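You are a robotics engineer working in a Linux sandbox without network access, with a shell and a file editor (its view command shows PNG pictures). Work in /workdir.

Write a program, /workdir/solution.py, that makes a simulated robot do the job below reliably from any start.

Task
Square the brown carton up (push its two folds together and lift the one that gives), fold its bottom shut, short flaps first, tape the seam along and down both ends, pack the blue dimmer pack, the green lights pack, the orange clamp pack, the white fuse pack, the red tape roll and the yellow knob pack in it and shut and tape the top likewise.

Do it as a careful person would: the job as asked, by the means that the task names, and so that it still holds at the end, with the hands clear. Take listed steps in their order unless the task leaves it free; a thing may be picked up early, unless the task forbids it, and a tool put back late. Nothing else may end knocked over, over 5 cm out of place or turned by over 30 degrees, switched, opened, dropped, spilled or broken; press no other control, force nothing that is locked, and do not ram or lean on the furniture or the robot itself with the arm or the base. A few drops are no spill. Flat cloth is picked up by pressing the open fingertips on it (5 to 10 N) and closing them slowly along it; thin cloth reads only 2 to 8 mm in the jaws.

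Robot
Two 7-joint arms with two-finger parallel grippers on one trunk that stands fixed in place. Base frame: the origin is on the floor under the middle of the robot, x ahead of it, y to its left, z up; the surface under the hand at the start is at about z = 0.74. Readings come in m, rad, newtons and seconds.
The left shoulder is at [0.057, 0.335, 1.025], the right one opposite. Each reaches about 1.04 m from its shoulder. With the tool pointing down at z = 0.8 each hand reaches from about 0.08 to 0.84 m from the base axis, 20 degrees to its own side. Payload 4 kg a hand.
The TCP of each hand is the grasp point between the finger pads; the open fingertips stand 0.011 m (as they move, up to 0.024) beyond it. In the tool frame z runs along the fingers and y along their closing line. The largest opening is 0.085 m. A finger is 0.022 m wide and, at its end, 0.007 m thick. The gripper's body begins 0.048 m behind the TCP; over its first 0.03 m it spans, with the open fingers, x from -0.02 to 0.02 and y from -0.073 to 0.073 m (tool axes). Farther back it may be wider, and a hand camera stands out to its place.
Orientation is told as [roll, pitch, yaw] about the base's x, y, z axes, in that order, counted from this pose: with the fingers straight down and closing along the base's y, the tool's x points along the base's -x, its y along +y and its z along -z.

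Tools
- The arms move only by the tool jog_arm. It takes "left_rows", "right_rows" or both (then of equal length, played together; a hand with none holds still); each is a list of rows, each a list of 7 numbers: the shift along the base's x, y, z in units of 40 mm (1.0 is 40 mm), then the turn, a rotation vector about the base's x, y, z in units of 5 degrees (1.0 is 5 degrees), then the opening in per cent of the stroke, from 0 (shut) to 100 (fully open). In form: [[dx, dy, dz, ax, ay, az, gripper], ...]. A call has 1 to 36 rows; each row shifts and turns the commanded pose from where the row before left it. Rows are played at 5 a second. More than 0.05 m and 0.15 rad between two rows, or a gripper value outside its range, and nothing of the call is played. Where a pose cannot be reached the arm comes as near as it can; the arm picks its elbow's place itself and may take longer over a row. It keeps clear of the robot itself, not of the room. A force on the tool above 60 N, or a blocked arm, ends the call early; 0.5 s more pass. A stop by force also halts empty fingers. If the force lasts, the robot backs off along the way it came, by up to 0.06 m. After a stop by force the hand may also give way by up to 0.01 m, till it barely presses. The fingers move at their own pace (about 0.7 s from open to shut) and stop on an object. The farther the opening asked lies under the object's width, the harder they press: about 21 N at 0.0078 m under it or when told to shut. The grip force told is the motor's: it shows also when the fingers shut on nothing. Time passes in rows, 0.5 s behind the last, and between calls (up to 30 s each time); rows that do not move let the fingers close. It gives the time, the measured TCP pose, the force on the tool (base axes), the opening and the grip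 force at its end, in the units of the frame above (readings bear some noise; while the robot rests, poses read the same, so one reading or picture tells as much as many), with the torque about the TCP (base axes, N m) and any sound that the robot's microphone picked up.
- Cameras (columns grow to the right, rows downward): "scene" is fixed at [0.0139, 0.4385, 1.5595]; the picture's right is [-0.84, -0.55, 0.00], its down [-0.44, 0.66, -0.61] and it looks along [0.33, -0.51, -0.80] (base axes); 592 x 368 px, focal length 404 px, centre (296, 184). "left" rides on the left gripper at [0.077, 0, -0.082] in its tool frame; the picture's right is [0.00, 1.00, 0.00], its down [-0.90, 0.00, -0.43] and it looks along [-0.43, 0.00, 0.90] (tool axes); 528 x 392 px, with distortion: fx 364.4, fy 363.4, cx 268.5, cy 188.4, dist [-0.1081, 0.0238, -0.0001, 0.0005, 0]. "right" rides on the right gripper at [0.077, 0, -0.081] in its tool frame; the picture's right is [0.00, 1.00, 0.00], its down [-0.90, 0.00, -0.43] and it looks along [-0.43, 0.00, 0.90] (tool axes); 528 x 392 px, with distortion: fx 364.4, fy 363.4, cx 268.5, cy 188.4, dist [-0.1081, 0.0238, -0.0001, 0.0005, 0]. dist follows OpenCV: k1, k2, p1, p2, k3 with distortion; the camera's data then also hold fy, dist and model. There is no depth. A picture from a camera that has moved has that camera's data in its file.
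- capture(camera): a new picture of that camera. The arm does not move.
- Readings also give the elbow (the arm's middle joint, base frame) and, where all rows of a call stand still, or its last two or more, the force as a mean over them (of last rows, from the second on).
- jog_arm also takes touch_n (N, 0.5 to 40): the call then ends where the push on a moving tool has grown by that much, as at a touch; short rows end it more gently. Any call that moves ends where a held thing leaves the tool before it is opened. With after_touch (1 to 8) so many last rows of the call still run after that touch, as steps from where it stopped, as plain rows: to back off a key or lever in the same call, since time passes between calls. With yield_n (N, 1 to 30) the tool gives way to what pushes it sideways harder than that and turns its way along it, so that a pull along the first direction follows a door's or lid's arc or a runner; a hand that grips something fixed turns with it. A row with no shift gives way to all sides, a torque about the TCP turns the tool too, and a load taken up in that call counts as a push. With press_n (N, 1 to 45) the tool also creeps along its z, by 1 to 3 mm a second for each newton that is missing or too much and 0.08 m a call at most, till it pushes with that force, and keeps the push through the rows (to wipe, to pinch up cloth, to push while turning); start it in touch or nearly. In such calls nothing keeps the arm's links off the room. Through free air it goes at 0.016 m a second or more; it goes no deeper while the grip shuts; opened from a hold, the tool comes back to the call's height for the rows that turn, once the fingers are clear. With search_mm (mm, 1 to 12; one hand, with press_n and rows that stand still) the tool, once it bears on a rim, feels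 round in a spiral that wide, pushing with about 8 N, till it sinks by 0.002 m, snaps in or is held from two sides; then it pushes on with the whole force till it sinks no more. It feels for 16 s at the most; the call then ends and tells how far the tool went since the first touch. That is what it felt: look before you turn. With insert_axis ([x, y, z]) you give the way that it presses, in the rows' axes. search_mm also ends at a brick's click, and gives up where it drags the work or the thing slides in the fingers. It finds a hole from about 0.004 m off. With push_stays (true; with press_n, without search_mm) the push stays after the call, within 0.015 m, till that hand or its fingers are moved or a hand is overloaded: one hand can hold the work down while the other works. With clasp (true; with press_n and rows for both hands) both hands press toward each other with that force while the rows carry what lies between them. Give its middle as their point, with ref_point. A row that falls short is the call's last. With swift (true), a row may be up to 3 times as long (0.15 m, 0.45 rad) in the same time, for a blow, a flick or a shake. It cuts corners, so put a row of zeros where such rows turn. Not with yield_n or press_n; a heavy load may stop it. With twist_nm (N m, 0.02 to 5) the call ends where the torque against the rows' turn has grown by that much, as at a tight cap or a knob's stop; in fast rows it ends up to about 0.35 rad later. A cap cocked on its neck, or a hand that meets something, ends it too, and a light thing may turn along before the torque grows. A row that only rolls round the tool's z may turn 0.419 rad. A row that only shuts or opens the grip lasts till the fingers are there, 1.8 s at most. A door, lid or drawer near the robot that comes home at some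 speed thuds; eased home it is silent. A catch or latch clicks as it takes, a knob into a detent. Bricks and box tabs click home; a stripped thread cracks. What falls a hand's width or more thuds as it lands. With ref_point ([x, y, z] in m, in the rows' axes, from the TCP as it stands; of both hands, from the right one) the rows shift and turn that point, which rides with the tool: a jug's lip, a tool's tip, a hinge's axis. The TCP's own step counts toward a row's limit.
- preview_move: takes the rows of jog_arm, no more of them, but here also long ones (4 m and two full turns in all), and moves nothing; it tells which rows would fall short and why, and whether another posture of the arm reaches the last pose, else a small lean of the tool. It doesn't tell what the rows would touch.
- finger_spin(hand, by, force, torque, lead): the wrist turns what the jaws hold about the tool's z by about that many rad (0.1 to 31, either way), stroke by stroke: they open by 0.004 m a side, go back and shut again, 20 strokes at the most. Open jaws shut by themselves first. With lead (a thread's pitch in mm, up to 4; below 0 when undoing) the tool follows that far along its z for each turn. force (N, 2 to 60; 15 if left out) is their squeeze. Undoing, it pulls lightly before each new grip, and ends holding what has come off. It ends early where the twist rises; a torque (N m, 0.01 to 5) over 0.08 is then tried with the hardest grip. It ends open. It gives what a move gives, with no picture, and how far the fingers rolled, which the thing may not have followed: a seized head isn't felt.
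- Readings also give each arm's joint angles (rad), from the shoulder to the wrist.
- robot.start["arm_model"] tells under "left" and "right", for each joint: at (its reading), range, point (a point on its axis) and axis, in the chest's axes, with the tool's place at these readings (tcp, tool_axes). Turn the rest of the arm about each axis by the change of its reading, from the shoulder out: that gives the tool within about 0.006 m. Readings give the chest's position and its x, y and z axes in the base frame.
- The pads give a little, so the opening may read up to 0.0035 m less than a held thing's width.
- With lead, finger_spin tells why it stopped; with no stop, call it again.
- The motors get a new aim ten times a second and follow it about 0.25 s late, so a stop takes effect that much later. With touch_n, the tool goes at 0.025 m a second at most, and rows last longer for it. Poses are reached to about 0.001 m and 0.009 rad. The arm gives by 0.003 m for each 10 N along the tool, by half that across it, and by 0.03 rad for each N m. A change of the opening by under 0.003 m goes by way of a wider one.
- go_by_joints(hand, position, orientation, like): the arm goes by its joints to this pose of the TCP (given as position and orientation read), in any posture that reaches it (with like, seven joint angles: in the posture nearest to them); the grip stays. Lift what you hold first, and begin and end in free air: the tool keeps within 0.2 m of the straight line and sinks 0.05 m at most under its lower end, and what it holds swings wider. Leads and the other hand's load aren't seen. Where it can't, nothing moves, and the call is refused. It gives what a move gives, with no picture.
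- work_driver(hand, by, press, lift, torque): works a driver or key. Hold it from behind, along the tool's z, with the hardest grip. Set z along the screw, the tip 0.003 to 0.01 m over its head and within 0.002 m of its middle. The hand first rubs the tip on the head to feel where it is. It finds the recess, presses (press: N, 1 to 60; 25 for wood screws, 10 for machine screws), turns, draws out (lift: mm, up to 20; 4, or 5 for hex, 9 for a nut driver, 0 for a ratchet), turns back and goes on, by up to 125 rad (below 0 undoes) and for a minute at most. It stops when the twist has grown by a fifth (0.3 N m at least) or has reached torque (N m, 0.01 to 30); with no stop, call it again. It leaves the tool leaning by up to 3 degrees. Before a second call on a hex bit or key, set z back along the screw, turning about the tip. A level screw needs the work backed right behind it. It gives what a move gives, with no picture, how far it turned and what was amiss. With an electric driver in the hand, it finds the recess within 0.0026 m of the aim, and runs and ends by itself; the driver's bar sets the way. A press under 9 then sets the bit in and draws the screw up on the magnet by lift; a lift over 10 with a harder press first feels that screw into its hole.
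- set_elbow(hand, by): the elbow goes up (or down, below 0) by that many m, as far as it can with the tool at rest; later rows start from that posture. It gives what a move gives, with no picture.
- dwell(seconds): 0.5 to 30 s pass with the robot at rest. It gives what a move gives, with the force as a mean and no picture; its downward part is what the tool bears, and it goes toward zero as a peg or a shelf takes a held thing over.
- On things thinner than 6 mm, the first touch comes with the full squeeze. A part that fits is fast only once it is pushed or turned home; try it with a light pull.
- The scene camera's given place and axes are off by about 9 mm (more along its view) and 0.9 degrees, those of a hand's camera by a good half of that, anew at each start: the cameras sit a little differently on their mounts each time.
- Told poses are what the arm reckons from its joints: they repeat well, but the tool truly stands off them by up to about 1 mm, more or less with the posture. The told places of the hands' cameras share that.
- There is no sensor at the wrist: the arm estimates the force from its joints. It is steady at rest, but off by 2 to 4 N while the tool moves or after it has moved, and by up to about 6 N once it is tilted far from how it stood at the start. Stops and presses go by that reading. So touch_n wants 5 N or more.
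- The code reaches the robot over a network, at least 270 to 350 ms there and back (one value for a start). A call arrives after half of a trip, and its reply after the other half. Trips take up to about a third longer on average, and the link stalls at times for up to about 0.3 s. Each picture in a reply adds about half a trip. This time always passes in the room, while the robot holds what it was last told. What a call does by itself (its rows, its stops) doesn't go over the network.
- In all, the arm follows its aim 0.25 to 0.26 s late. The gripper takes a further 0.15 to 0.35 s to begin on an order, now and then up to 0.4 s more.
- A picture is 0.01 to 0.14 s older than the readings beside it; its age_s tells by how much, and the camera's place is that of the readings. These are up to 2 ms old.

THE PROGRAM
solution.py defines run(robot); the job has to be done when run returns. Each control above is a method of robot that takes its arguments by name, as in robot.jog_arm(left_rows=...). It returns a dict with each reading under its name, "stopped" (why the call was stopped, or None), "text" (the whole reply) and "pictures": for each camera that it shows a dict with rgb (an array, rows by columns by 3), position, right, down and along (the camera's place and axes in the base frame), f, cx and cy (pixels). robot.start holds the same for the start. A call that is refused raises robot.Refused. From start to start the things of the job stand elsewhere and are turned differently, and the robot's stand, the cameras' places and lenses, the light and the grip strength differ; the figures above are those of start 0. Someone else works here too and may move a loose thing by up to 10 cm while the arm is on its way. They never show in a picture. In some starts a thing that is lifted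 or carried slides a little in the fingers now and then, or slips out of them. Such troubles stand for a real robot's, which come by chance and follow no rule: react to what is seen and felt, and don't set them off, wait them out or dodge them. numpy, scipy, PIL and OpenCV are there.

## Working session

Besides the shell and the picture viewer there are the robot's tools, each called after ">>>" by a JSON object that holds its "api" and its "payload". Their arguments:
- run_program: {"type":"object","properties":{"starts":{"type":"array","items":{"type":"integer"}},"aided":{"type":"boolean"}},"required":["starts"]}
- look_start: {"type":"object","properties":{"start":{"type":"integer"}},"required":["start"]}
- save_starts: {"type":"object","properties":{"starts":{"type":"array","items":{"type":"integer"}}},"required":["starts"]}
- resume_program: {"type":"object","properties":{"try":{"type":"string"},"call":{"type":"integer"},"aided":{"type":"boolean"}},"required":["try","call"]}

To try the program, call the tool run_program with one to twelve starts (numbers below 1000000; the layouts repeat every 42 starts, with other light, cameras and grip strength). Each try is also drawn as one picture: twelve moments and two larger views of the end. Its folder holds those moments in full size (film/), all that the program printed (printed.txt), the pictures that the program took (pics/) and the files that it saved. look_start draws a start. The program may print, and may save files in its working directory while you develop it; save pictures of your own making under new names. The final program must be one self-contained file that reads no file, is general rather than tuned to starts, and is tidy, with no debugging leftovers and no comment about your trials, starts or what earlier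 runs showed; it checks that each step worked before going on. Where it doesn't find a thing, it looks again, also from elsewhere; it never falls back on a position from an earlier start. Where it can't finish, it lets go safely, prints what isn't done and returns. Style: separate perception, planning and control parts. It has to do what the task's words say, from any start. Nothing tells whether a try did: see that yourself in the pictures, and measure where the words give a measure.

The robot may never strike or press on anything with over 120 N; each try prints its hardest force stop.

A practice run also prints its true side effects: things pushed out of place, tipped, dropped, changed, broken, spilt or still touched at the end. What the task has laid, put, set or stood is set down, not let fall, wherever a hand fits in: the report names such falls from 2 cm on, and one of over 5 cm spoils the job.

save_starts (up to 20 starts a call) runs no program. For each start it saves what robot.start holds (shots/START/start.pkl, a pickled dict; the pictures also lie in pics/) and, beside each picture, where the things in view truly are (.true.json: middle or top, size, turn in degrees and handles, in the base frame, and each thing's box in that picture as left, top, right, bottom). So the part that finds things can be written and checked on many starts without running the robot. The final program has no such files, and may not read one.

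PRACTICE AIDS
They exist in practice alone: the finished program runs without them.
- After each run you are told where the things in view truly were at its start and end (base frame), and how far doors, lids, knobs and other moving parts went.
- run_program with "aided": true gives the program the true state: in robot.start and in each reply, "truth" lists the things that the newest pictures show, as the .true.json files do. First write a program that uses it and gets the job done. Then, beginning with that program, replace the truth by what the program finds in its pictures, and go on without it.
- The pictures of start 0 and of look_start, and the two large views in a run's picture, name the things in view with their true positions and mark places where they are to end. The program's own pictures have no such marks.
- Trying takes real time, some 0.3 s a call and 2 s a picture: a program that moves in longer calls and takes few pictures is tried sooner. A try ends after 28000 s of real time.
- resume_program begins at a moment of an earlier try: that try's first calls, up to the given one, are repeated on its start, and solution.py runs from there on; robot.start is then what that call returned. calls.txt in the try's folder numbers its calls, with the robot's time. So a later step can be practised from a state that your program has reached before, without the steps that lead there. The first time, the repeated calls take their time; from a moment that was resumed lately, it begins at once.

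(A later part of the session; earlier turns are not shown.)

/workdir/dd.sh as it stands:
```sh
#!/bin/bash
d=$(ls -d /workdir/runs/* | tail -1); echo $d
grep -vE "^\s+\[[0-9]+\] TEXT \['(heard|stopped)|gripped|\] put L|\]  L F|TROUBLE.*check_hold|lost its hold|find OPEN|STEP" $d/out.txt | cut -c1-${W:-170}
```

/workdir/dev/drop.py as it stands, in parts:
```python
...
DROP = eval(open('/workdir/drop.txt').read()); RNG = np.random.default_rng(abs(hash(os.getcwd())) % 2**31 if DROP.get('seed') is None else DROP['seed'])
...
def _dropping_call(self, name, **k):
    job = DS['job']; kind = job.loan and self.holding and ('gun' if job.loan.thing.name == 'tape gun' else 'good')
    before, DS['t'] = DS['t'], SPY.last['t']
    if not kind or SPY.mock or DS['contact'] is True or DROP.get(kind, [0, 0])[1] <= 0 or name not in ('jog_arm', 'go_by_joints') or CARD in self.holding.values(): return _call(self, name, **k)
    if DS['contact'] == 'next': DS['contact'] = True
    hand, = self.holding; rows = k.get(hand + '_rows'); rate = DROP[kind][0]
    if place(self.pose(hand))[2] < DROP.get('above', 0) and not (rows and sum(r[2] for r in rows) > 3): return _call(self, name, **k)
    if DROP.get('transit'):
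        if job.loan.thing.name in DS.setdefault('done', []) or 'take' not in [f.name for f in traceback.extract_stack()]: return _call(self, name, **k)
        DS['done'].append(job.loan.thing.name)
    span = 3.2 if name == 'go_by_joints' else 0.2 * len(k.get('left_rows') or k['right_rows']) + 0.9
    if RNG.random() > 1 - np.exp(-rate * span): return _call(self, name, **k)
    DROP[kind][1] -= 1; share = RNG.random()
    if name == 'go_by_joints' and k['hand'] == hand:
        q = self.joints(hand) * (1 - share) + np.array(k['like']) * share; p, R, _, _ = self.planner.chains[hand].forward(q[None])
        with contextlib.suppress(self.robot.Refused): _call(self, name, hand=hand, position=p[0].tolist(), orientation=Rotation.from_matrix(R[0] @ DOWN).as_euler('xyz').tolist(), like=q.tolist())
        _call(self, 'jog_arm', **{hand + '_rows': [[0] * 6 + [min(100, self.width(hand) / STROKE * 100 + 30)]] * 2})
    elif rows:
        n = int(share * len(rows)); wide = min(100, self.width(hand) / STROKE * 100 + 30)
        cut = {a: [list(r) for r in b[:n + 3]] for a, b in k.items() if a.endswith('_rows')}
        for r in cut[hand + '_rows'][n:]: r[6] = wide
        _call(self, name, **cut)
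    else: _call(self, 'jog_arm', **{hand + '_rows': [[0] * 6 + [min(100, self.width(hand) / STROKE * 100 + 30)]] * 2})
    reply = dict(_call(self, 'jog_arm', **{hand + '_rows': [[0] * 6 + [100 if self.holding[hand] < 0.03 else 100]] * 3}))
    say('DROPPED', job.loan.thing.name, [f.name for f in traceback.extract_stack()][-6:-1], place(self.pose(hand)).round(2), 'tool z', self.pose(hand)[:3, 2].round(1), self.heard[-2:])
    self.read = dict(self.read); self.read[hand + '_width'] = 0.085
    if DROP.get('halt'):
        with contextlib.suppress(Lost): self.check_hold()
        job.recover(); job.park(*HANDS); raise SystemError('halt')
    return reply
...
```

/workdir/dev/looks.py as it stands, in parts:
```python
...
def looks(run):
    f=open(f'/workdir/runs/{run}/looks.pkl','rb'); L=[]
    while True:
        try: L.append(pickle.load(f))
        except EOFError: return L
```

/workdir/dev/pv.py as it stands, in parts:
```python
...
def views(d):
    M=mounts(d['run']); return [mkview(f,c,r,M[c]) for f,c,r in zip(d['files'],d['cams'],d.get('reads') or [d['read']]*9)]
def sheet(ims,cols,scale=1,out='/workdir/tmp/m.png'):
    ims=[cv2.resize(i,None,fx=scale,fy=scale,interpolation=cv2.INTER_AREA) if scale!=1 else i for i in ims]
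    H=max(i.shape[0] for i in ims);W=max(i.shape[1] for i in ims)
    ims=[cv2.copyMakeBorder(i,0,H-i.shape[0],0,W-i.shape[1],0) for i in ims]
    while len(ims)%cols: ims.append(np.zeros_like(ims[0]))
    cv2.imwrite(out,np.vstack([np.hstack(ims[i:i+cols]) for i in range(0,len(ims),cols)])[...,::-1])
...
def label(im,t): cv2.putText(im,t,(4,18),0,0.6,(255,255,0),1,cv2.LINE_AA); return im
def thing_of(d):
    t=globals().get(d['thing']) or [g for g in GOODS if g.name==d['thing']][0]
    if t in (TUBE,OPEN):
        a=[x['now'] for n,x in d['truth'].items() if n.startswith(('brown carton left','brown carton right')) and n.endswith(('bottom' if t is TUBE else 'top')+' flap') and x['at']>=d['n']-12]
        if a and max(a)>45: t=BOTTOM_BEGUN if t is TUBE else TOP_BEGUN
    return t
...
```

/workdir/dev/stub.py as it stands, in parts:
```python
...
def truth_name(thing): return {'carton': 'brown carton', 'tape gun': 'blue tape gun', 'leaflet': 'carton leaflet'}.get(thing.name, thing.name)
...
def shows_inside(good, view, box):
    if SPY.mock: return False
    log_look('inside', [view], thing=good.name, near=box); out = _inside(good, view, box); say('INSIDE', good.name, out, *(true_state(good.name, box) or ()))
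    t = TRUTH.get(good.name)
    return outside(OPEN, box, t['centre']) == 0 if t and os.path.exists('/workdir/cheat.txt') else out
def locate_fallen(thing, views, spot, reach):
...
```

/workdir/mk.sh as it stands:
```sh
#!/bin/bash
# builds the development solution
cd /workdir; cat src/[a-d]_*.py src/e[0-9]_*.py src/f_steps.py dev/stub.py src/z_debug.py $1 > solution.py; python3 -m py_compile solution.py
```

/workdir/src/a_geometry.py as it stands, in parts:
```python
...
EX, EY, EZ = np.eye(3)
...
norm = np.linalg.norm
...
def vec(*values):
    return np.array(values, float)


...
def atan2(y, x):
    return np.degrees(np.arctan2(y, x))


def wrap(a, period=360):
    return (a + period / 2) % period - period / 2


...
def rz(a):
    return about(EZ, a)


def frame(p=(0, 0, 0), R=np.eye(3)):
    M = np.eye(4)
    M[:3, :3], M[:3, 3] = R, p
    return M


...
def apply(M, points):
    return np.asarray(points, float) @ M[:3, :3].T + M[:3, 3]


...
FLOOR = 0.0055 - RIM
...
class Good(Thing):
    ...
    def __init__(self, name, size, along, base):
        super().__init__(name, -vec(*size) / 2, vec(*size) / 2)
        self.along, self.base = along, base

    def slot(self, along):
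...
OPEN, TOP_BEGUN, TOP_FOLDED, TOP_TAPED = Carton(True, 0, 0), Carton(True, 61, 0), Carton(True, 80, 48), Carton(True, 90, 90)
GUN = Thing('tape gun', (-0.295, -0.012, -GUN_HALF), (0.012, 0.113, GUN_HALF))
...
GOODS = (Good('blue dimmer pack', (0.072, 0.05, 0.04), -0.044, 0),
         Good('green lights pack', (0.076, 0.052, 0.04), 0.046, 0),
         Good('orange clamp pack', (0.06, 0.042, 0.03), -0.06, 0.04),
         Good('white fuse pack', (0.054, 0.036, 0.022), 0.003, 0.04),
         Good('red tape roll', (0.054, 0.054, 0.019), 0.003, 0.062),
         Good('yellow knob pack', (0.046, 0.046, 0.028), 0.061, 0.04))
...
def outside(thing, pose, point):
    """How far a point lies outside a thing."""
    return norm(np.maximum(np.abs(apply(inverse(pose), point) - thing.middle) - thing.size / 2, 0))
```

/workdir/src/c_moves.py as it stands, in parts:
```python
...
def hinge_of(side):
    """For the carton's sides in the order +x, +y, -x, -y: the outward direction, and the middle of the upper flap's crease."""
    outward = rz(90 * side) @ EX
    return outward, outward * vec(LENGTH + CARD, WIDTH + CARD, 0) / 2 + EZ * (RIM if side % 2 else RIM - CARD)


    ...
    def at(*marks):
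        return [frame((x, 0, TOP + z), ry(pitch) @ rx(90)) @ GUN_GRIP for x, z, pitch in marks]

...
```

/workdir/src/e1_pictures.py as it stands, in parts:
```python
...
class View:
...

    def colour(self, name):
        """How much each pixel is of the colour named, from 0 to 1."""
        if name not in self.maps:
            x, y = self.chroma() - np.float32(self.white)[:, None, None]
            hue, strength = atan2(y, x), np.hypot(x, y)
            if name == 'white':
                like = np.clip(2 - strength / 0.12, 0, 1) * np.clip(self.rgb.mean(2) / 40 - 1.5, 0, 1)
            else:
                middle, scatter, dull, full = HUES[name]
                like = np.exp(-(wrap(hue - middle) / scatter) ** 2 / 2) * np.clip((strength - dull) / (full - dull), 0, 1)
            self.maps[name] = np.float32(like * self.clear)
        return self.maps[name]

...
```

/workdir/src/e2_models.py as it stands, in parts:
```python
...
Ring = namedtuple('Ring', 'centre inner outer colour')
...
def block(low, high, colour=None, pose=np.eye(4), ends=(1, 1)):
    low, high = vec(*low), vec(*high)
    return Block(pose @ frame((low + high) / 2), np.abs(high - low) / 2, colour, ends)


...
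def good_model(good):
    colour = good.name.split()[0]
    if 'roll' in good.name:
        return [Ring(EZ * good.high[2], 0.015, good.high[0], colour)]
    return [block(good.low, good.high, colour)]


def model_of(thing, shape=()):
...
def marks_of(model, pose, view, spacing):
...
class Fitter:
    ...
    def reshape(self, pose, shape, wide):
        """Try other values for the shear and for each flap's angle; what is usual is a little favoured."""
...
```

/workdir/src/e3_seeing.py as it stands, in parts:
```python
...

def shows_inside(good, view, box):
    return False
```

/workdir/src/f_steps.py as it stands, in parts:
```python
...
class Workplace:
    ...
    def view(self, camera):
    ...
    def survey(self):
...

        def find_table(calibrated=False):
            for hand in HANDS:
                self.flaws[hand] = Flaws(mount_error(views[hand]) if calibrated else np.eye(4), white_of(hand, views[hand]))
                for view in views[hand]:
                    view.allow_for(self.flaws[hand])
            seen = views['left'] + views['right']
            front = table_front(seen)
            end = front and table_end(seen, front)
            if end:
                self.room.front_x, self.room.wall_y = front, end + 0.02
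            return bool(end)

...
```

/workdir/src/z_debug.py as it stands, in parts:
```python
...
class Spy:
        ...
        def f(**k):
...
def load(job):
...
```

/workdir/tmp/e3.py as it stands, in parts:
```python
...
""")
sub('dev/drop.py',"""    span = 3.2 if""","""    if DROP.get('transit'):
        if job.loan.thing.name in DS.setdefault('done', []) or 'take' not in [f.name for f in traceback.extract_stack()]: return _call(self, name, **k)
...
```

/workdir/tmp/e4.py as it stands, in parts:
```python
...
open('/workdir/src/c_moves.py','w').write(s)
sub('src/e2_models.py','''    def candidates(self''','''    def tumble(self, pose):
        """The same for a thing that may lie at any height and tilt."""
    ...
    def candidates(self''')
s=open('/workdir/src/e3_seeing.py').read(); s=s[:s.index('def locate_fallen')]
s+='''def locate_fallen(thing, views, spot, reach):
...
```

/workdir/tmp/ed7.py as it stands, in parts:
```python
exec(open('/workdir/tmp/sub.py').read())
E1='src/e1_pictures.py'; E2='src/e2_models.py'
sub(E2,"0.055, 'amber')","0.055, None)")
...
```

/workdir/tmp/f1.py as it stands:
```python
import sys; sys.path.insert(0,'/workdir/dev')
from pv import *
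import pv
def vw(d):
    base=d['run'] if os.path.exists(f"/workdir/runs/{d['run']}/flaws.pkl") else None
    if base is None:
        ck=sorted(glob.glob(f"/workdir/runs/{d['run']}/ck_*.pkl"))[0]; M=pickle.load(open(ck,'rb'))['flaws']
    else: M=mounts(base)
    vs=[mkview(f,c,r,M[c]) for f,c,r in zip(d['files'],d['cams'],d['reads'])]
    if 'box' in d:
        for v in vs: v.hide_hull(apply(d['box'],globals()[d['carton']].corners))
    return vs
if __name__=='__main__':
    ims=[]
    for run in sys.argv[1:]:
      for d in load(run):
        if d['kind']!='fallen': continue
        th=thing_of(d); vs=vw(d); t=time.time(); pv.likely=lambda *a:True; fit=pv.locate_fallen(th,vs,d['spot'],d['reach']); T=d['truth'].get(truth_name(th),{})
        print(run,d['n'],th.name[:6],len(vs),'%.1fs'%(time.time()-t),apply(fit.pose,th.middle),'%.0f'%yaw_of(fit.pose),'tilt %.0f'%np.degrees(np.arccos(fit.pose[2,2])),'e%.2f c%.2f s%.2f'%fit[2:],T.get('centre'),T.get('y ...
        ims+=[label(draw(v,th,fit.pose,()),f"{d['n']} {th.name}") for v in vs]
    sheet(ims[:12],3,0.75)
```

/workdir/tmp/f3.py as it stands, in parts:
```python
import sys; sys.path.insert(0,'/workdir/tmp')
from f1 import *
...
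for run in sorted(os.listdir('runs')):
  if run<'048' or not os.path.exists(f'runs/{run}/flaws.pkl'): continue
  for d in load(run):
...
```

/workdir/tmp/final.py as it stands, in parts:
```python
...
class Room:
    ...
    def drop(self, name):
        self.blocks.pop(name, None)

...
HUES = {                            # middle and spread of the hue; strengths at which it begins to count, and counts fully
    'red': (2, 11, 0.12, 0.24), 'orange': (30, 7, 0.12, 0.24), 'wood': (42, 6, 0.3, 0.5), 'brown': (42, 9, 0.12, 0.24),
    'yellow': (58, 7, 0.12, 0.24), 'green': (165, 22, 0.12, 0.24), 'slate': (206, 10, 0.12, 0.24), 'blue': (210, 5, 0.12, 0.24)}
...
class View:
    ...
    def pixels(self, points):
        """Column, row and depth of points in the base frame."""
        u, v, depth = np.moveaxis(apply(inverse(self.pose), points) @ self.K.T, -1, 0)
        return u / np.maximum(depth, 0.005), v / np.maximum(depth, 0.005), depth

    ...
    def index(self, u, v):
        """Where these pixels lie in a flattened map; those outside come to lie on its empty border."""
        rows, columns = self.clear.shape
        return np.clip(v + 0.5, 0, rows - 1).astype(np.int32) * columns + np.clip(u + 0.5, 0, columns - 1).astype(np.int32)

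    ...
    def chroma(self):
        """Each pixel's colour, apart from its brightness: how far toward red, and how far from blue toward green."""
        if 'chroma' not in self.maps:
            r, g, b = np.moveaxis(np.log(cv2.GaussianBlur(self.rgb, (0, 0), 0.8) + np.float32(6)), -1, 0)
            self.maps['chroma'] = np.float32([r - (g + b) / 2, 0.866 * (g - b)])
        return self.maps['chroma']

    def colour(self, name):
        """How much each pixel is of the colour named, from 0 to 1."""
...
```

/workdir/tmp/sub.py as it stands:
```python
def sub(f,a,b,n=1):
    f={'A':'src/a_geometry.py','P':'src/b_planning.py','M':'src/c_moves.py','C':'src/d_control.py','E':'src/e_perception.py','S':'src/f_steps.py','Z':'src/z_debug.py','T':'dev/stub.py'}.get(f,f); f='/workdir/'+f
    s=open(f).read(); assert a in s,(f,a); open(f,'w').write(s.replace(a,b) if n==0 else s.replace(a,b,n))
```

```bash
cd /workdir && cat > tmp/f4.py <<'EOF'
import sys; sys.path.insert(0,'/workdir/tmp')
from f1 import *
def grid(view,box,z=0.04):
    x,y=np.meshgrid(np.arange(-0.093,0.094,0.003),np.arange(-0.063,0.064,0.003))
    pts=apply(box,np.dstack([x,y,0*x+FLOOR+z])); c=view.chroma()-np.float32(view.white)[:,None,None]
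    return view.at(c[0],pts),view.at(c[1],pts),pts
for run in sorted(os.listdir('runs')):
  if run<'048' or not os.path.exists(f'runs/{run}/flaws.pkl'): continue
  s=''
  for d in load(run):
    if d['kind']!='packed': continue
    th=thing_of(d); i=GOODS.index(th)
    if i not in (1,2,4): continue
    v,=vw(d); x,y,p=grid(v,d['near'])
    for nm in ('orange','red')[:1+(i>1)]:
        col=v.at(v.colour(nm),p); st=np.hypot(x,y); f=ndimage.uniform_filter(col*st,5); j=np.unravel_index(f.argmax(),f.shape)
        s+=' | %d %s %.2f h%.0f s%.2f'%(i,nm[0],f.max(),ndimage.median_filter(atan2(y,x),5)[j],ndimage.median_filter(st,5)[j])
  if s: print(run[4:],s)
EOF
python3 tmp/f4.py
```

```text
start53  | 1 o 0.54 h34 s0.72 | 2 o 0.54 h33 s1.12 | 2 r 0.10 h25 s0.81 | 4 o 0.64 h37 s1.53 | 4 r 1.08 h5 s1.23
start55  | 1 o 0.52 h31 s0.57 | 2 o 0.52 h38 s1.17 | 2 r 0.13 h24 s0.81 | 4 o 0.74 h36 s1.17 | 4 r 1.08 h8 s1.34
start56  | 1 o 0.54 h30 s0.62 | 2 o 0.59 h36 s1.17 | 2 r 0.14 h24 s0.79 | 4 o 0.78 h35 s1.15 | 4 r 0.86 h1 s0.95
start57  | 1 o 0.48 h37 s0.76 | 2 o 0.60 h33 s1.02 | 2 r 0.11 h26 s0.77 | 4 o 0.71 h33 s1.14 | 4 r 1.11 h5 s1.22
start54  | 1 o 0.54 h32 s0.69 | 2 o 0.61 h33 s1.06 | 2 r 0.09 h24 s0.81 | 4 o 0.69 h37 s1.34 | 4 r 1.15 h5 s1.37
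start58  | 1 o 0.60 h33 s0.71 | 2 o 0.58 h38 s1.27 | 2 r 0.06 h26 s0.85 | 4 o 0.72 h35 s1.40 | 4 r 1.12 h4 s1.17
start59  | 1 o 0.50 h30 s0.57 | 2 o 0.64 h28 s0.88 | 2 r 0.13 h22 s0.75 | 4 o 0.78 h35 s1.24 | 4 r 0.91 h1 s1.02
start60  | 1 o 0.52 h32 s0.62 | 2 o 0.56 h36 s1.13 | 2 r 0.07 h26 s0.83 | 4 o 0.73 h36 s1.48 | 4 r 1.08 h5 s1.19
start62  | 1 o 0.56 h32 s0.69 | 2 o 0.58 h33 s0.88 | 2 r 0.12 h28 s0.83 | 4 o 0.64 h38 s1.43 | 4 r 1.11 h6 s1.27
start63  | 1 o 0.51 h31 s0.65 | 2 o 0.61 h36 s1.06 | 2 r 0.11 h22 s0.68 | 4 o 0.72 h33 s1.14 | 4 r 1.07 h5 s1.21
start64  | 1 o 0.44 h34 s0.63 | 2 o 0.62 h35 s0.96 | 2 r 0.09 h24 s0.72 | 4 o 0.66 h35 s1.07 | 4 r 1.10 h5 s1.19
```

```bash
cd /workdir && cat > tmp/f3.py <<'EOF'
import sys; sys.path.insert(0,'/workdir/tmp')
from f1 import *
def stat(good,view,box):
    x,y=np.meshgrid(np.arange(-0.093,0.094,0.003),np.arange(-0.063,0.064,0.003))
    pts=apply(box,np.dstack([x,y,0*x+FLOOR+0.04]))
    ch=np.dstack([view.at(c,pts) for c in view.chroma()])
    un=np.clip(norm(ch-np.median(ch,(0,1)),axis=2)/0.15-1.4,0,1)
    return ndimage.uniform_filter((view.at(view.colour(good.name.split()[0]),pts)>0.45)*un,5).max()
R={g.name:([],[]) for g in GOODS}
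for run in sorted(os.listdir('runs')):
  if run<'040' or not os.path.exists(f'runs/{run}/looks.pkl') or 'calibrate' not in [d['kind'] for d in load(run)] and run<'057': continue
  for d in load(run):
    if d['kind'] not in ('packed','inside'): continue
    th=thing_of(d); v,=vw(d) if run>='057' else views(d); i=GOODS.index(th)
    if d['kind']=='inside': print(run,th.name,'%.2f'%stat(th,v,d['near']),outside(OPEN,d['near'],d['truth'][th.name]['centre'])==0); continue
    if run>='057': continue
    R[th.name][0].append(stat(th,v,d['near']))
    if i<5: R[GOODS[i+1].name][1].append(stat(GOODS[i+1],v,d['near']))
for k,(p,n) in R.items(): print(k,len(p),'\n  pos',np.sort(p)[:12].round(2),'\n  neg',np.sort(n)[-12:].round(2))
EOF
python3 tmp/f3.py
```

```text
Traceback (most recent call last):
  File "/workdir/tmp/f3.py", line 11, in <module>
    if run<'040' or not os.path.exists(f'runs/{run}/looks.pkl') or 'calibrate' not in [d['kind'] for d in load(run)] and run<'057': continue
                                                                                                          ~~~~^^^^^
  File "/workdir/dev/data.py", line 9, in load
    caps,F=files(run); m=dict(zip(caps,F)); out=[]
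           ~~~~~^^^^^
  File "/workdir/dev/pics.py", line 6, in files
    calls=[l.split() for l in open(f'/workdir/runs/{run}/calls.txt') if l[0].isdigit()]
                              ~~~~^^^^^^^^^^^^^^^^^^^^^^^^^^^^^^^^^^
FileNotFoundError: [Errno 2] No such file or directory: '/workdir/runs/051_start46/calls.txt'
```

```bash
cd /workdir && sed -i "s#not os.path.exists(f'runs/{run}/looks.pkl')#not os.path.exists(f'runs/{run}/looks.pkl') or not os.path.exists(f'runs/{run}/calls.txt')#" tmp/f3.py && python3 tmp/f3.py
```

```text
057_start58 blue dimmer pack 0.00 False
057_start58 green lights pack 0.00 False
057_start58 green lights pack 0.00 False
057_start58 green lights pack 0.00 False
058_start58 blue dimmer pack 0.00 False
058_start58 green lights pack 1.00 True
058_start58 orange clamp pack 1.00 True
058_start58 white fuse pack 0.33 True
058_start58 red tape roll 0.00 False
058_start58 yellow knob pack 1.00 True
blue dimmer pack 12 
  pos [1. 1. 1. 1. 1. 1. 1. 1. 1. 1. 1. 1.] 
  neg []
green lights pack 12 
  pos [1. 1. 1. 1. 1. 1. 1. 1. 1. 1. 1. 1.] 
  neg [0. 0. 0. 0. 0. 0. 0. 0. 0. 0. 0. 0.]
orange clamp pack 12 
  pos [0.56 0.59 0.59 0.64 0.64 0.64 0.64 0.68 0.72 0.76 0.76 0.8 ] 
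  neg [0.6  0.71 0.72 0.8  0.82 0.83 0.85 0.88 0.91 0.98 0.99 0.99]
white fuse pack 12 
  pos [0.62 0.67 0.67 0.68 0.73 0.75 0.75 0.81 0.82 0.84 0.85 0.86] 
  neg [0.   0.   0.   0.   0.04 0.04 0.08 0.08 0.08 0.08 0.11 0.12]
red tape roll 12 
  pos [0.96 0.99 1.   1.   1.   1.   1.   1.   1.   1.   1.   1.  ] 
  neg [0.01 0.05 0.09 0.1  0.11 0.11 0.14 0.14 0.15 0.16 0.19 0.29]
yellow knob pack 12 
  pos [1. 1. 1. 1. 1. 1. 1. 1. 1. 1. 1. 1.] 
  neg [0.   0.   0.   0.01 0.02 0.02 0.04 0.05 0.05 0.06 0.07 0.08]
```

```bash
cd /workdir && python3 - <<'EOF'
s=open('tmp/f3.py').read()
a=s.index("    ch=np.dstack"); b=s.index("R={")
s=s[:a]+'''    nm=good.name.split()[0]; st=view.at(norm(view.chroma()-np.float32(view.white)[:,None,None],axis=0),pts); col=view.at(view.colour(nm),pts)
    if nm in ('orange','red'): col=np.sqrt(col)*np.clip((st-float(sys.argv[1]))/0.15,0,1)
    return ndimage.uniform_filter(col,5).max()
'''+s[b:]
open('tmp/f3.py','w').write(s)
EOF
python3 tmp/f3.py 0.72 | grep -A2 "^orange\|^red\|058"
```

```text
058_start58 blue dimmer pack 0.00 False
058_start58 green lights pack 0.99 True
058_start58 orange clamp pack 0.67 True
058_start58 white fuse pack 1.00 True
058_start58 red tape roll 0.08 False
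058_start58 yellow knob pack 0.93 True
blue dimmer pack 12 
  pos [0.93 0.94 0.94 0.94 0.94 0.95 0.95 0.96 0.96 0.96 0.97 0.98] 
--
orange clamp pack 12 
  pos [0.52 0.53 0.53 0.54 0.54 0.57 0.58 0.59 0.59 0.6  0.61 0.63] 
  neg [0.02 0.03 0.12 0.15 0.16 0.18 0.19 0.22 0.23 0.24 0.25 0.31]
--
red tape roll 12 
  pos [0.82 0.82 0.9  0.93 0.93 0.95 0.96 0.96 0.97 0.98 0.98 0.99] 
  neg [0.09 0.09 0.11 0.11 0.11 0.11 0.11 0.12 0.12 0.13 0.14 0.15]
```

```bash
cd /workdir && cat > tmp/e5.py <<'EOF'
from sub import sub
sub('src/e3_seeing.py','''def shows_inside(good, view, box):
    return False
''','''def shows_inside(good, view, box):
    """Whether a patch of a good's colour is seen in the open carton; a warm one has to be stronger than the card's."""
    x, y = np.meshgrid(np.arange(-0.093, 0.094, 0.003), np.arange(-0.063, 0.064, 0.003))
    points = apply(box, np.dstack([x, y, np.full_like(x, FLOOR + 0.04)]))
    like = view.at(view.colour(good.colour), points)
    if good.colour in ('red', 'orange', 'yellow'):
        like = np.sqrt(like) * np.clip((view.at(view.tint()[1], points) - 0.72) / 0.15, 0, 1)
    return ndimage.uniform_filter(like, 5).max() > 0.42
''')
sub('src/e1_pictures.py','''    def colour(self, name):''','''    def tint(self):
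        """Each pixel's hue, and the strength of its colour."""
        x, y = self.chroma() - np.float32(self.white)[:, None, None]
        return atan2(y, x), np.hypot(x, y)

    def colour(self, name):''')
sub('src/e1_pictures.py','''            x, y = self.chroma() - np.float32(self.white)[:, None, None]
            hue, strength = atan2(y, x), np.hypot(x, y)
''','''            hue, strength = self.tint()
''')
sub('A',"        self.along, self.base = along, base\n","        self.along, self.base, self.colour = along, base, name.split()[0]\n")
sub('src/e2_models.py','''    colour = good.name.split()[0]
    if 'roll' in good.name:
        return [Ring(EZ * good.high[2], 0.015, good.high[0], colour)]
    return [block(good.low, good.high, colour)]''','''    if 'roll' in good.name:
        return [Ring(EZ * good.high[2], 0.015, good.high[0], good.colour)]
    return [block(good.low, good.high, good.colour)]''')
sub('dev/drop.py',"n = int(share * len(rows));","n = max(0, int(share * DROP.get('upto', 1) * len(rows)));")
sub('T',"return outside(OPEN, box, t['centre']) == 0 if t and os.path.exists('/workdir/cheat.txt') else out","return out")
EOF
cd tmp && python3 e5.py && cd .. && echo "dict(good=[5,6],transit=True,upto=0.7)" > drop.txt && ./mk.sh dev/drop.py
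```

```text
(no output)
```

>>> {"api": "resume_program", "payload": {"try": "054_start58", "call": 187, "aided": true}}

```text
start 58: the program ran to its end; ended at 1239 s after 256 calls; force stops 0; side effects: ct clamps was dropped, not set down; orange clamp pack was let fall 18 cm into its place; picture: runs/059_start58/film.png
truly, at the start (base frame, m): brown carton middle [0.389, -0.167, 0.742], turned -79.0 degrees; blue dimmer pack middle [0.49, 0.142, 0.771], turned -88.0 degrees; brown carton inside top [0.345, -0.175, 0.813], turned -79.0 degrees; green lights pack middle [0.49, 0.036, 0.771], turned -92.0 degrees; orange clamp pack middle [0.39, 0.142, 0.766], turned -93.0 degrees; white fuse pack middle [0.39, 0.036, 0.762], turned -86.0 degrees; red tape roll middle [0.292, 0.142, 0.76], turned -90.0 degrees; yellow knob pack middle [0.292, 0.036, 0.765], turned -94.0 degrees; carton leaflet middle [0.666, -0.246, 0.873], turned -88.0 degrees; brown carton back top flap middle [0.501, -0.287, 0.751], turned to 0.0 degrees (shut 90.0, open 0.0); brown carton back wall middle [0.416, -0.304, 0.751], turned to 178.0 degrees (shut 90.0, open 0.0); goods board middle [0.39, 0.09, 0.745], turned -90.0 degrees; brown carton front top flap middle [0.474, -0.15, 0.742], turned to 0.0 degrees (shut 90.0, open 0.0); brown carton left top flap middle [0.464, -0.121, 0.748], turned to 0.0 degrees (shut 90.0, open 0.0); blue t-shirt middle [0.653, 0.333, 0.788], its own corners (two of the hem, then the upper outer ends) [[0.644, 0.427, 0.748], [0.672, 0.323, 0.746], [0.523, 0.413, 0.756], [0.712, 0.402, 0.745]], the middle of its top edge [0.62, 0.222, 0.748], 12% lying open; grey laundry basket middle [0.63, 0.325, 0.785], turned 180.0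 degrees
truly, at the end (base frame, m): brown carton middle [0.369, -0.141, 0.792], turned 45.0 degrees; green lights pack middle [0.454, -0.162, 0.767], turned 45.0 degrees; orange clamp pack middle [0.442, 0.092, 0.772], turned -52.0 degrees; white fuse pack middle [0.422, -0.191, 0.798], turned 45.0 degrees; red tape roll middle [0.425, -0.192, 0.819], turned -155.0 degrees; yellow knob pack middle [0.458, -0.146, 0.801], turned 135.0 degrees; brown carton right top flap middle [0.493, -0.119, 0.875], turned to 0.2 degrees (shut 90.0, open 0.0); brown carton front top flap middle [0.366, -0.138, 0.879], turned to -6.1 degrees (shut 90.0, open 0.0); brown carton back top flap middle [0.474, -0.242, 0.879], turned to -3.1 degrees (shut 90.0, open 0.0); brown carton left top flap middle [0.348, -0.263, 0.875], turned to -1.4 degrees (shut 90.0, open 0.0); brown carton right wall middle [0.493, -0.119, 0.792], turned to 88.7 degrees (shut 90.0, open 0.0); brown carton back wall middle [0.472, -0.241, 0.792], turned to 91.3 degrees (shut 90.0, open 0.0); brown carton right bottom flap middle [0.468, -0.145, 0.746], turned to 89.9 degrees (shut 90.0, open 0.0); brown carton left wall middle [0.348, -0.263, 0.792], turned to 88.7 degrees (shut 90.0, open 0.0); brown carton front bottom flap middle [0.394, -0.166, 0.742], turned to 90.3 degrees (shut 90.0, open 0.0); brown carton back bottom flap middle [0.447, -0.215, 0.742], turned to 90.0 degrees (shut 90.0, open 0.0)
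truly, parts that move: brown carton back top flap turns from 90 (shut) to 0 (open) degrees: 0 at the start, -3.1 to 0 on the way, -3.1 at the end; brown carton back wall turns from 90 (shut) to 0 (open) degrees: 178 at the start, 91.3 to 178 on the way, 91.3 at the end; brown carton front top flap turns from 90 (shut) to 0 (open) degrees: 0 at the start, -6.1 to 0 on the way, -6.1 at the end; brown carton left top flap turns from 90 (shut) to 0 (open) degrees: 0 at the start, -1.4 to 0 on the way, -1.4 at the end; brown carton right top flap turns from 90 (shut) to 0 (open) degrees: 0.2 at the start, 0.2 to 0.2 on the way, 0.2 at the end; brown carton left wall turns from 90 (shut) to 0 (open) degrees: 88.7 at the start, 88.7 to 88.7 on the way, 88.7 at the end; brown carton right wall turns from 90 (shut) to 0 (open) degrees: 88.7 at the start, 88.7 to 88.7 on the way, 88.7 at the end; brown carton right bottom flap turns from 90 (shut) to 0 (open) degrees: 90 at the start, 89.9 to 90 on the way, 89.9 at the end
```

```bash
cd /workdir; ./dd.sh | sed "s/\['main.*'play'\]//; s/tool z.*//"
```

```text
/workdir/runs/059_start58
/workdir/runs/054_start58/ck_8.pkl 618.3
[194 632s] DROPPED blue dimmer pack  [0.49 0.12 0.9 ] 
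[197 636s] INSIDE blue dimmer pack False true [0.288 0.19  0.024] yaw -86 tilt 0 age 0
[199 642s] FALLEN blue d [0.49 0.12] [0.491 0.142 0.771] -86 tilt 0 e0.52 c0.96 s1.00 true [0.491 0.143 0.771] yaw -86 tilt 0 age 0
[203 651s] FALLEN blue d [0.49 0.14] [0.491 0.142 0.771] -86 tilt 0 e0.42 c0.92 s1.00 true [0.491 0.143 0.771] yaw -86 tilt 0 age 0
[214 684s] packed blue dimmer pack [ 0. -0. -0.] 0 0
[221 703s] DROPPED green lights pack  [ 0.47 -0.06  0.97] 
[224 708s] INSIDE green lights pack False true [0.183 0.097 0.024] yaw -100 tilt 0 age 0
[226 713s] FALLEN green  [ 0.47 -0.06] [0.483 0.002 0.771] 80 tilt 0 e0.54 c0.94 s1.00 true [0.483 0.002 0.771] yaw -100 tilt 0 age 0
[230 720s] FALLEN green  [0.48 0.  ] [0.483 0.002 0.771] 81 tilt 0 e0.47 c0.83 s1.00 true [0.483 0.002 0.771] yaw -100 tilt 0 age 0
[240 746s] find green lights  l [0.49  0.036] -92 off 1 e0.59 c0.94 s1.00 err [ 0.4 -0.5  0.   0.1] 
[251 773s] packed green lights pack [ 1.  0. -0.] 0 0
[258 789s] DROPPED orange clamp pack  [0.39 0.01 0.97] 
[261 793s] INSIDE orange clamp pack False true [0.217 0.188 0.025] yaw -52 tilt 90 age 0
[263 798s] FALLEN orange [0.39 0.01] [0.444 0.093 0.766] -51 tilt 90 e0.53 c0.85 s1.00 true [0.442 0.092 0.772] yaw -52 tilt 90 age 0
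[267 806s] no fallen orange [0.44 0.09] [0.442 0.092 0.772] -52 tilt 91 e0.59 c0.34 s1.00 true [0.442 0.092 0.772] yaw -52 tilt 90 age 0
[269 812s] no fallen orange [0.3  0.03] [0.23  0.077 0.778] 89 tilt 15 e0.41 c0.25 s1.00 true [0.442 0.092 0.772] yaw -52 tilt 90 age 0
[271 817s] FALLEN orange [0.48 0.03] [0.441 0.094 0.766] -51 tilt 90 e0.55 c0.83 s1.00 true [0.442 0.092 0.772] yaw -52 tilt 90 age 0
[275 826s] no fallen orange [0.44 0.09] [0.442 0.092 0.772] -52 tilt 91 e0.59 c0.30 s1.00 true [0.442 0.092 0.772] yaw -52 tilt 90 age 0
[277 832s] no fallen orange [ 0.3  -0.14] [ 0.197 -0.088  0.773] -88 tilt 67 e0.47 c0.15 s1.00 true [0.442 0.092 0.772] yaw -52 tilt 90 age 0
[279 836s] no fallen orange [0.3 0.2] [0.322 0.206 0.776] -89 tilt 90 e0.31 c0.30 s1.00 true [0.442 0.092 0.772] yaw -52 tilt 90 age 0
[281 841s] FALLEN orange [0.48 0.2 ] [0.44  0.088 0.767] -50 tilt 22 e0.49 c0.40 s1.00 true [0.442 0.092 0.772] yaw -52 tilt 90 age 0
[285 848s] no fallen orange [0.44 0.09] [0.443 0.092 0.773] -52 tilt 91 e0.58 c0.28 s1.00 true [0.442 0.092 0.772] yaw -52 tilt 90 age 0
[287 858s] no fallen orange [ 0.3  -0.31] [ 0.214 -0.209  0.766] 92 tilt 90 e0.26 c0.34 s1.00 true [0.442 0.092 0.772] yaw -52 tilt 90 age 0
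Trying again to pack the orange clamp pack: the orange clamp pack has slipped away and is not to be found.
[287 858s] TROUBLE ['pack', 'retrieve', 'search']
[290 864s] INSIDE orange clamp pack False true [0.221 0.177 0.025] yaw -52 tilt 90 age 0
[292 869s] FALLEN orange [0.39 0.01] [0.443 0.093 0.766] -52 tilt 90 e0.53 c0.90 s1.00 true [0.442 0.092 0.772] yaw -52 tilt 90 age 0
[296 877s] no fallen orange [0.44 0.09] [0.443 0.092 0.772] -52 tilt 91 e0.59 c0.33 s1.00 true [0.442 0.092 0.772] yaw -52 tilt 90 age 0
[298 883s] no fallen orange [0.3  0.03] [0.228 0.078 0.778] -91 tilt 24 e0.45 c0.25 s1.00 true [0.442 0.092 0.772] yaw -52 tilt 90 age 0
[300 887s] FALLEN orange [0.48 0.03] [0.441 0.093 0.766] -53 tilt 90 e0.55 c0.87 s1.00 true [0.442 0.092 0.772] yaw -52 tilt 90 age 0
[304 894s] no fallen orange [0.44 0.09] [0.442 0.091 0.771] -52 tilt 91 e0.57 c0.36 s1.00 true [0.442 0.092 0.772] yaw -52 tilt 90 age 0
[306 900s] no fallen orange [ 0.3  -0.14] [ 0.305 -0.064  0.766] -90 tilt 90 e0.25 c0.35 s1.00 true [0.442 0.092 0.772] yaw -52 tilt 90 age 0
[308 905s] no fallen orange [0.3 0.2] [0.322 0.206 0.776] -91 tilt 90 e0.31 c0.29 s1.00 true [0.442 0.092 0.772] yaw -52 tilt 90 age 0
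[310 910s] FALLEN orange [0.48 0.2 ] [0.443 0.091 0.772] -49 tilt 18 e0.50 c0.40 s1.00 true [0.442 0.092 0.772] yaw -52 tilt 90 age 0
[314 919s] no fallen orange [0.44 0.09] [0.442 0.092 0.772] -52 tilt 91 e0.58 c0.34 s1.00 true [0.442 0.092 0.772] yaw -52 tilt 90 age 0
[316 928s] no fallen orange [ 0.3  -0.31] [ 0.214 -0.209  0.766] 92 tilt 90 e0.26 c0.37 s1.00 true [0.442 0.092 0.772] yaw -52 tilt 90 age 0
Trying again to pack the orange clamp pack: the orange clamp pack has slipped away and is not to be found.
[316 928s] TROUBLE ['pack', 'retrieve', 'search']
[319 934s] INSIDE orange clamp pack False true [0.222 0.176 0.025] yaw -52 tilt 90 age 0
[321 939s] FALLEN orange [0.39 0.01] [0.443 0.093 0.766] -51 tilt 90 e0.53 c0.86 s1.00 true [0.442 0.092 0.772] yaw -52 tilt 90 age 0
[325 947s] no fallen orange [0.44 0.09] [0.443 0.092 0.772] -52 tilt 91 e0.59 c0.33 s1.00 true [0.442 0.092 0.772] yaw -52 tilt 90 age 0
[327 956s] FALLEN orange [0.3  0.03] [0.445 0.094 0.766] -52 tilt 90 e0.59 c0.63 s0.83 true [0.442 0.092 0.772] yaw -52 tilt 90 age 0
[331 964s] no fallen orange [0.45 0.09] [0.442 0.092 0.772] -52 tilt 92 e0.55 c0.19 s1.00 true [0.442 0.092 0.772] yaw -52 tilt 90 age 0
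[333 968s] FALLEN orange [0.48 0.03] [0.441 0.093 0.766] -52 tilt 90 e0.56 c0.86 s1.00 true [0.442 0.092 0.772] yaw -52 tilt 90 age 0
[337 977s] no fallen orange [0.44 0.09] [0.443 0.093 0.773] -52 tilt 91 e0.59 c0.30 s1.00 true [0.442 0.092 0.772] yaw -52 tilt 90 age 0
[339 986s] no fallen orange [ 0.3  -0.14] [0.231 0.024 0.773] 89 tilt 92 e0.31 c0.38 s1.00 true [0.442 0.092 0.772] yaw -52 tilt 90 age 0
[341 992s] FALLEN orange [0.3 0.2] [0.439 0.097 0.771] -30 tilt 86 e0.55 c1.24 s0.67 true [0.442 0.092 0.772] yaw -52 tilt 90 age 0
[345 1000s] no fallen orange [0.44 0.1 ] [0.443 0.092 0.773] -51 tilt 91 e0.56 c0.14 s1.00 true [0.442 0.092 0.772] yaw -52 tilt 90 age 0
[347 1004s] no fallen orange [0.48 0.2 ] [0.441 0.09  0.766] -50 tilt 90 e0.51 c0.25 s1.00 true [0.442 0.092 0.772] yaw -52 tilt 90 age 0
[349 1010s] no fallen orange [ 0.3  -0.31] [ 0.214 -0.206  0.766] -89 tilt 90 e0.25 c0.31 s1.00 true [0.442 0.092 0.772] yaw -52 tilt 90 age 0
[349 1010s] SKIPPED the orange clamp pack has slipped away and is not to be found
[359 1040s] DROPPED white fuse pack  [ 0.4  -0.08  0.97] 
[362 1046s] INSIDE white fuse pack False true [0.119 0.157 0.014] yaw -98 tilt 0 age 0
[364 1051s] FALLEN white  [ 0.4  -0.08] [0.394 0.    0.762] -98 tilt 0 e0.53 c0.97 s1.00 true [0.394 0.001 0.762] yaw -98 tilt 0 age 0
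[368 1060s] FALLEN white  [0.39 0.  ] [ 0.395 -0.     0.762] 82 tilt 0 e0.56 c0.79 s1.00 true [0.394 0.001 0.762] yaw -98 tilt 0 age 0
[378 1086s] find white fuse pa l [0.39  0.035] 94 off 0 e0.61 c0.91 s1.00 err [ 0.7 -1.3  0.   0.6] 
[389 1113s] packed white fuse pack [ 0.  1. -0.] 0 0
[396 1129s] DROPPED red tape roll  [0.3  0.12 0.89] 
[399 1138s] INSIDE red tape roll False true [0.144 0.33  0.013] yaw -91 tilt 0 age 0
[401 1144s] FALLEN red ta [0.3  0.12] [0.292 0.139 0.76 ] -95 tilt 0 e0.55 c0.99 s1.00 true [0.292 0.141 0.76 ] yaw -91 tilt 0 age 0
[405 1151s] FALLEN red ta [0.29 0.14] [0.292 0.14  0.76 ] 19 tilt 0 e0.57 c0.95 s1.00 true [0.292 0.141 0.76 ] yaw -91 tilt 0 age 0
[416 1176s] packed red tape roll [1. 0. 0.] -20 0
[423 1191s] DROPPED yellow knob pack  [0.3  0.03 0.89] 
[426 1197s] INSIDE yellow knob pack False true [0.07  0.244 0.018] yaw -97 tilt 0 age 0
[428 1202s] FALLEN yellow [0.3  0.03] [0.292 0.034 0.765] -7 tilt 0 e0.56 c0.98 s1.00 true [0.293 0.035 0.765] yaw -97 tilt 0 age 0
[432 1210s] FALLEN yellow [0.29 0.03] [0.293 0.034 0.765] 83 tilt 0 e0.52 c0.96 s1.00 true [0.293 0.035 0.765] yaw -97 tilt 0 age 0
[443 1238s] packed yellow knob pack [-1. -1. -0.] -90 0
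[443 1238s] DONE
```

```bash
cd /workdir && cat > tmp/f5.py <<'EOF'
import sys; sys.path.insert(0,'/workdir/tmp')
from f1 import *
ims=[]
for d in load(sys.argv[1]):
    if d['n'] in map(int,sys.argv[2:]) and d['kind']=='fallen':
        th=thing_of(d)
        for v in vw(d):
            c=v.colour(th.colour) if th is not GUN else v.clear; ims+=[label(v.rgb.copy(),th.name),np.uint8(np.dstack([c]*3)*255)]
            u,w,_=v.pixels(vec(*d['truth'][truth_name(th)]['centre'])+(0,0,0.02)); h,s=v.tint(); sl=np.s_[int(w)-12:int(w)+12,int(u)-12:int(u)+12]; print(np.percentile(h[sl],(10,50,90)),np.percentile(s[sl],(10,50,90)),v.rgb[sl].reshape(-1,3).max(0))
sheet(ims[:12],4,0.6)
EOF
python3 tmp/f5.py 059_start58 267 263 281
```

```text
[24.928 28.515 31.988] [0.202 0.509 0.85 ] [255 215 182]
[16.394 22.437 34.644] [0.04  0.233 0.47 ] [255 241 214]
[29.71  36.661 43.953] [0.282 1.004 1.836] [255 221 186]
[32.179 38.214 44.053] [0.289 1.114 1.796] [255 227 182]
```

View /workdir/tmp/m.png

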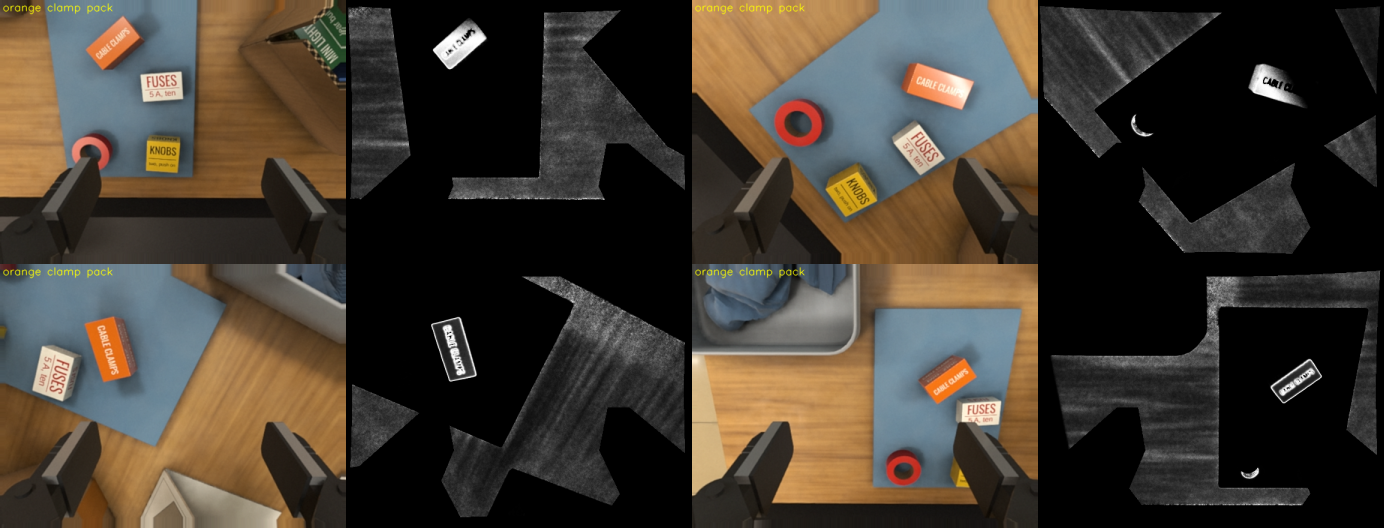

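```bash
cd /workdir && cat > tmp/f6.py <<'EOF'
import sys; sys.path.insert(0,'/workdir/tmp')
from f1 import *
D={g.colour:[] for g in GOODS}
for run in sorted(os.listdir('runs')):
  if run<'050' or not os.path.exists(f'runs/{run}/looks.pkl') or not os.path.exists(f'runs/{run}/calls.txt') or 'calibrate' not in [d['kind'] for d in load(run)] and run<'057': continue
  for d in load(run):
    if d['kind'] not in ('find','is_at','packed') or d['thing'] not in [g.name for g in GOODS]: continue
    th=thing_of(d); T=d['truth'].get(th.name)
    if not T or T['tilt']>3: continue
    P=frame(T['centre'],rz(T['yaw']))
    for v in (vw(d) if run>='057' else views(d)):
        p=apply(P,marks_of(model_of(th),P,v,0.003).paints[th.colour]); p=p[v.at(v.clear,p)>0]; h,s=v.tint()
        D[th.colour]+=list(zip(v.at(h,p),v.at(s,p)))
pickle.dump(D,open('tmp/hs.pkl','wb'))
for k,a in D.items():
    a=np.array(a); mid=HUES.get(k,(0,))[0]; a[:,0]=wrap(a[:,0]-mid)+mid; print(k,len(a))
    for lo,hi in zip((0.15,0.3,0.5,0.7,0.9,1.2,1.5,1.9),(0.3,0.5,0.7,0.9,1.2,1.5,1.9,4)):
        m=(a[:,1]>=lo)&(a[:,1]<hi)
        if m.mean()>0.015 and k!='white': print('   ',lo,'%.2f'%m.mean(),np.percentile(a[m,0],(5,25,50,75,95)).round(0))
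EOF
python3 tmp/f6.py
```

```text
blue 23497
    0.15 0.08 [205. 208. 209. 212. 225.]
    0.3 0.34 [207. 210. 211. 212. 217.]
    0.5 0.22 [209. 211. 212. 213. 215.]
    0.7 0.18 [208. 210. 211. 212. 213.]
    0.9 0.17 [206. 208. 209. 210. 211.]
green 26745
    0.15 0.32 [159. 176. 184. 190. 196.]
    0.3 0.40 [103. 156. 166. 175. 189.]
    0.5 0.19 [142. 153. 161. 172. 187.]
    0.7 0.08 [147. 154. 166. 170. 175.]
orange 13600
    0.15 0.05 [-24.   9.  23.  27.  32.]
    0.3 0.16 [12. 22. 27. 30. 32.]
    0.5 0.17 [18. 24. 27. 30. 32.]
    0.7 0.22 [22. 27. 30. 31. 33.]
    0.9 0.24 [28. 32. 33. 35. 36.]
    1.2 0.08 [34. 37. 38. 39. 40.]
    1.5 0.03 [40. 41. 42. 43. 43.]
    1.9 0.03 [43. 44. 44. 45. 45.]
white 9823
red 6766
    0.3 0.06 [-5. -4. -2. -0.  4.]
    0.5 0.21 [-7. -5. -4. -2.  1.]
    0.7 0.20 [-3. -1.  0.  2.  3.]
    0.9 0.35 [-0.  2.  3.  4.  5.]
    1.2 0.18 [3. 4. 5. 6. 7.]
yellow 15050
    0.15 0.06 [56. 59. 64. 69. 93.]
    0.3 0.10 [49. 54. 57. 59. 62.]
    0.5 0.12 [-4. 51. 54. 56. 59.]
    0.7 0.11 [50. 53. 55. 56. 57.]
    0.9 0.20 [51. 54. 55. 56. 57.]
    1.2 0.20 [54. 55. 56. 56. 57.]
    1.5 0.14 [55. 56. 56. 56. 57.]
```

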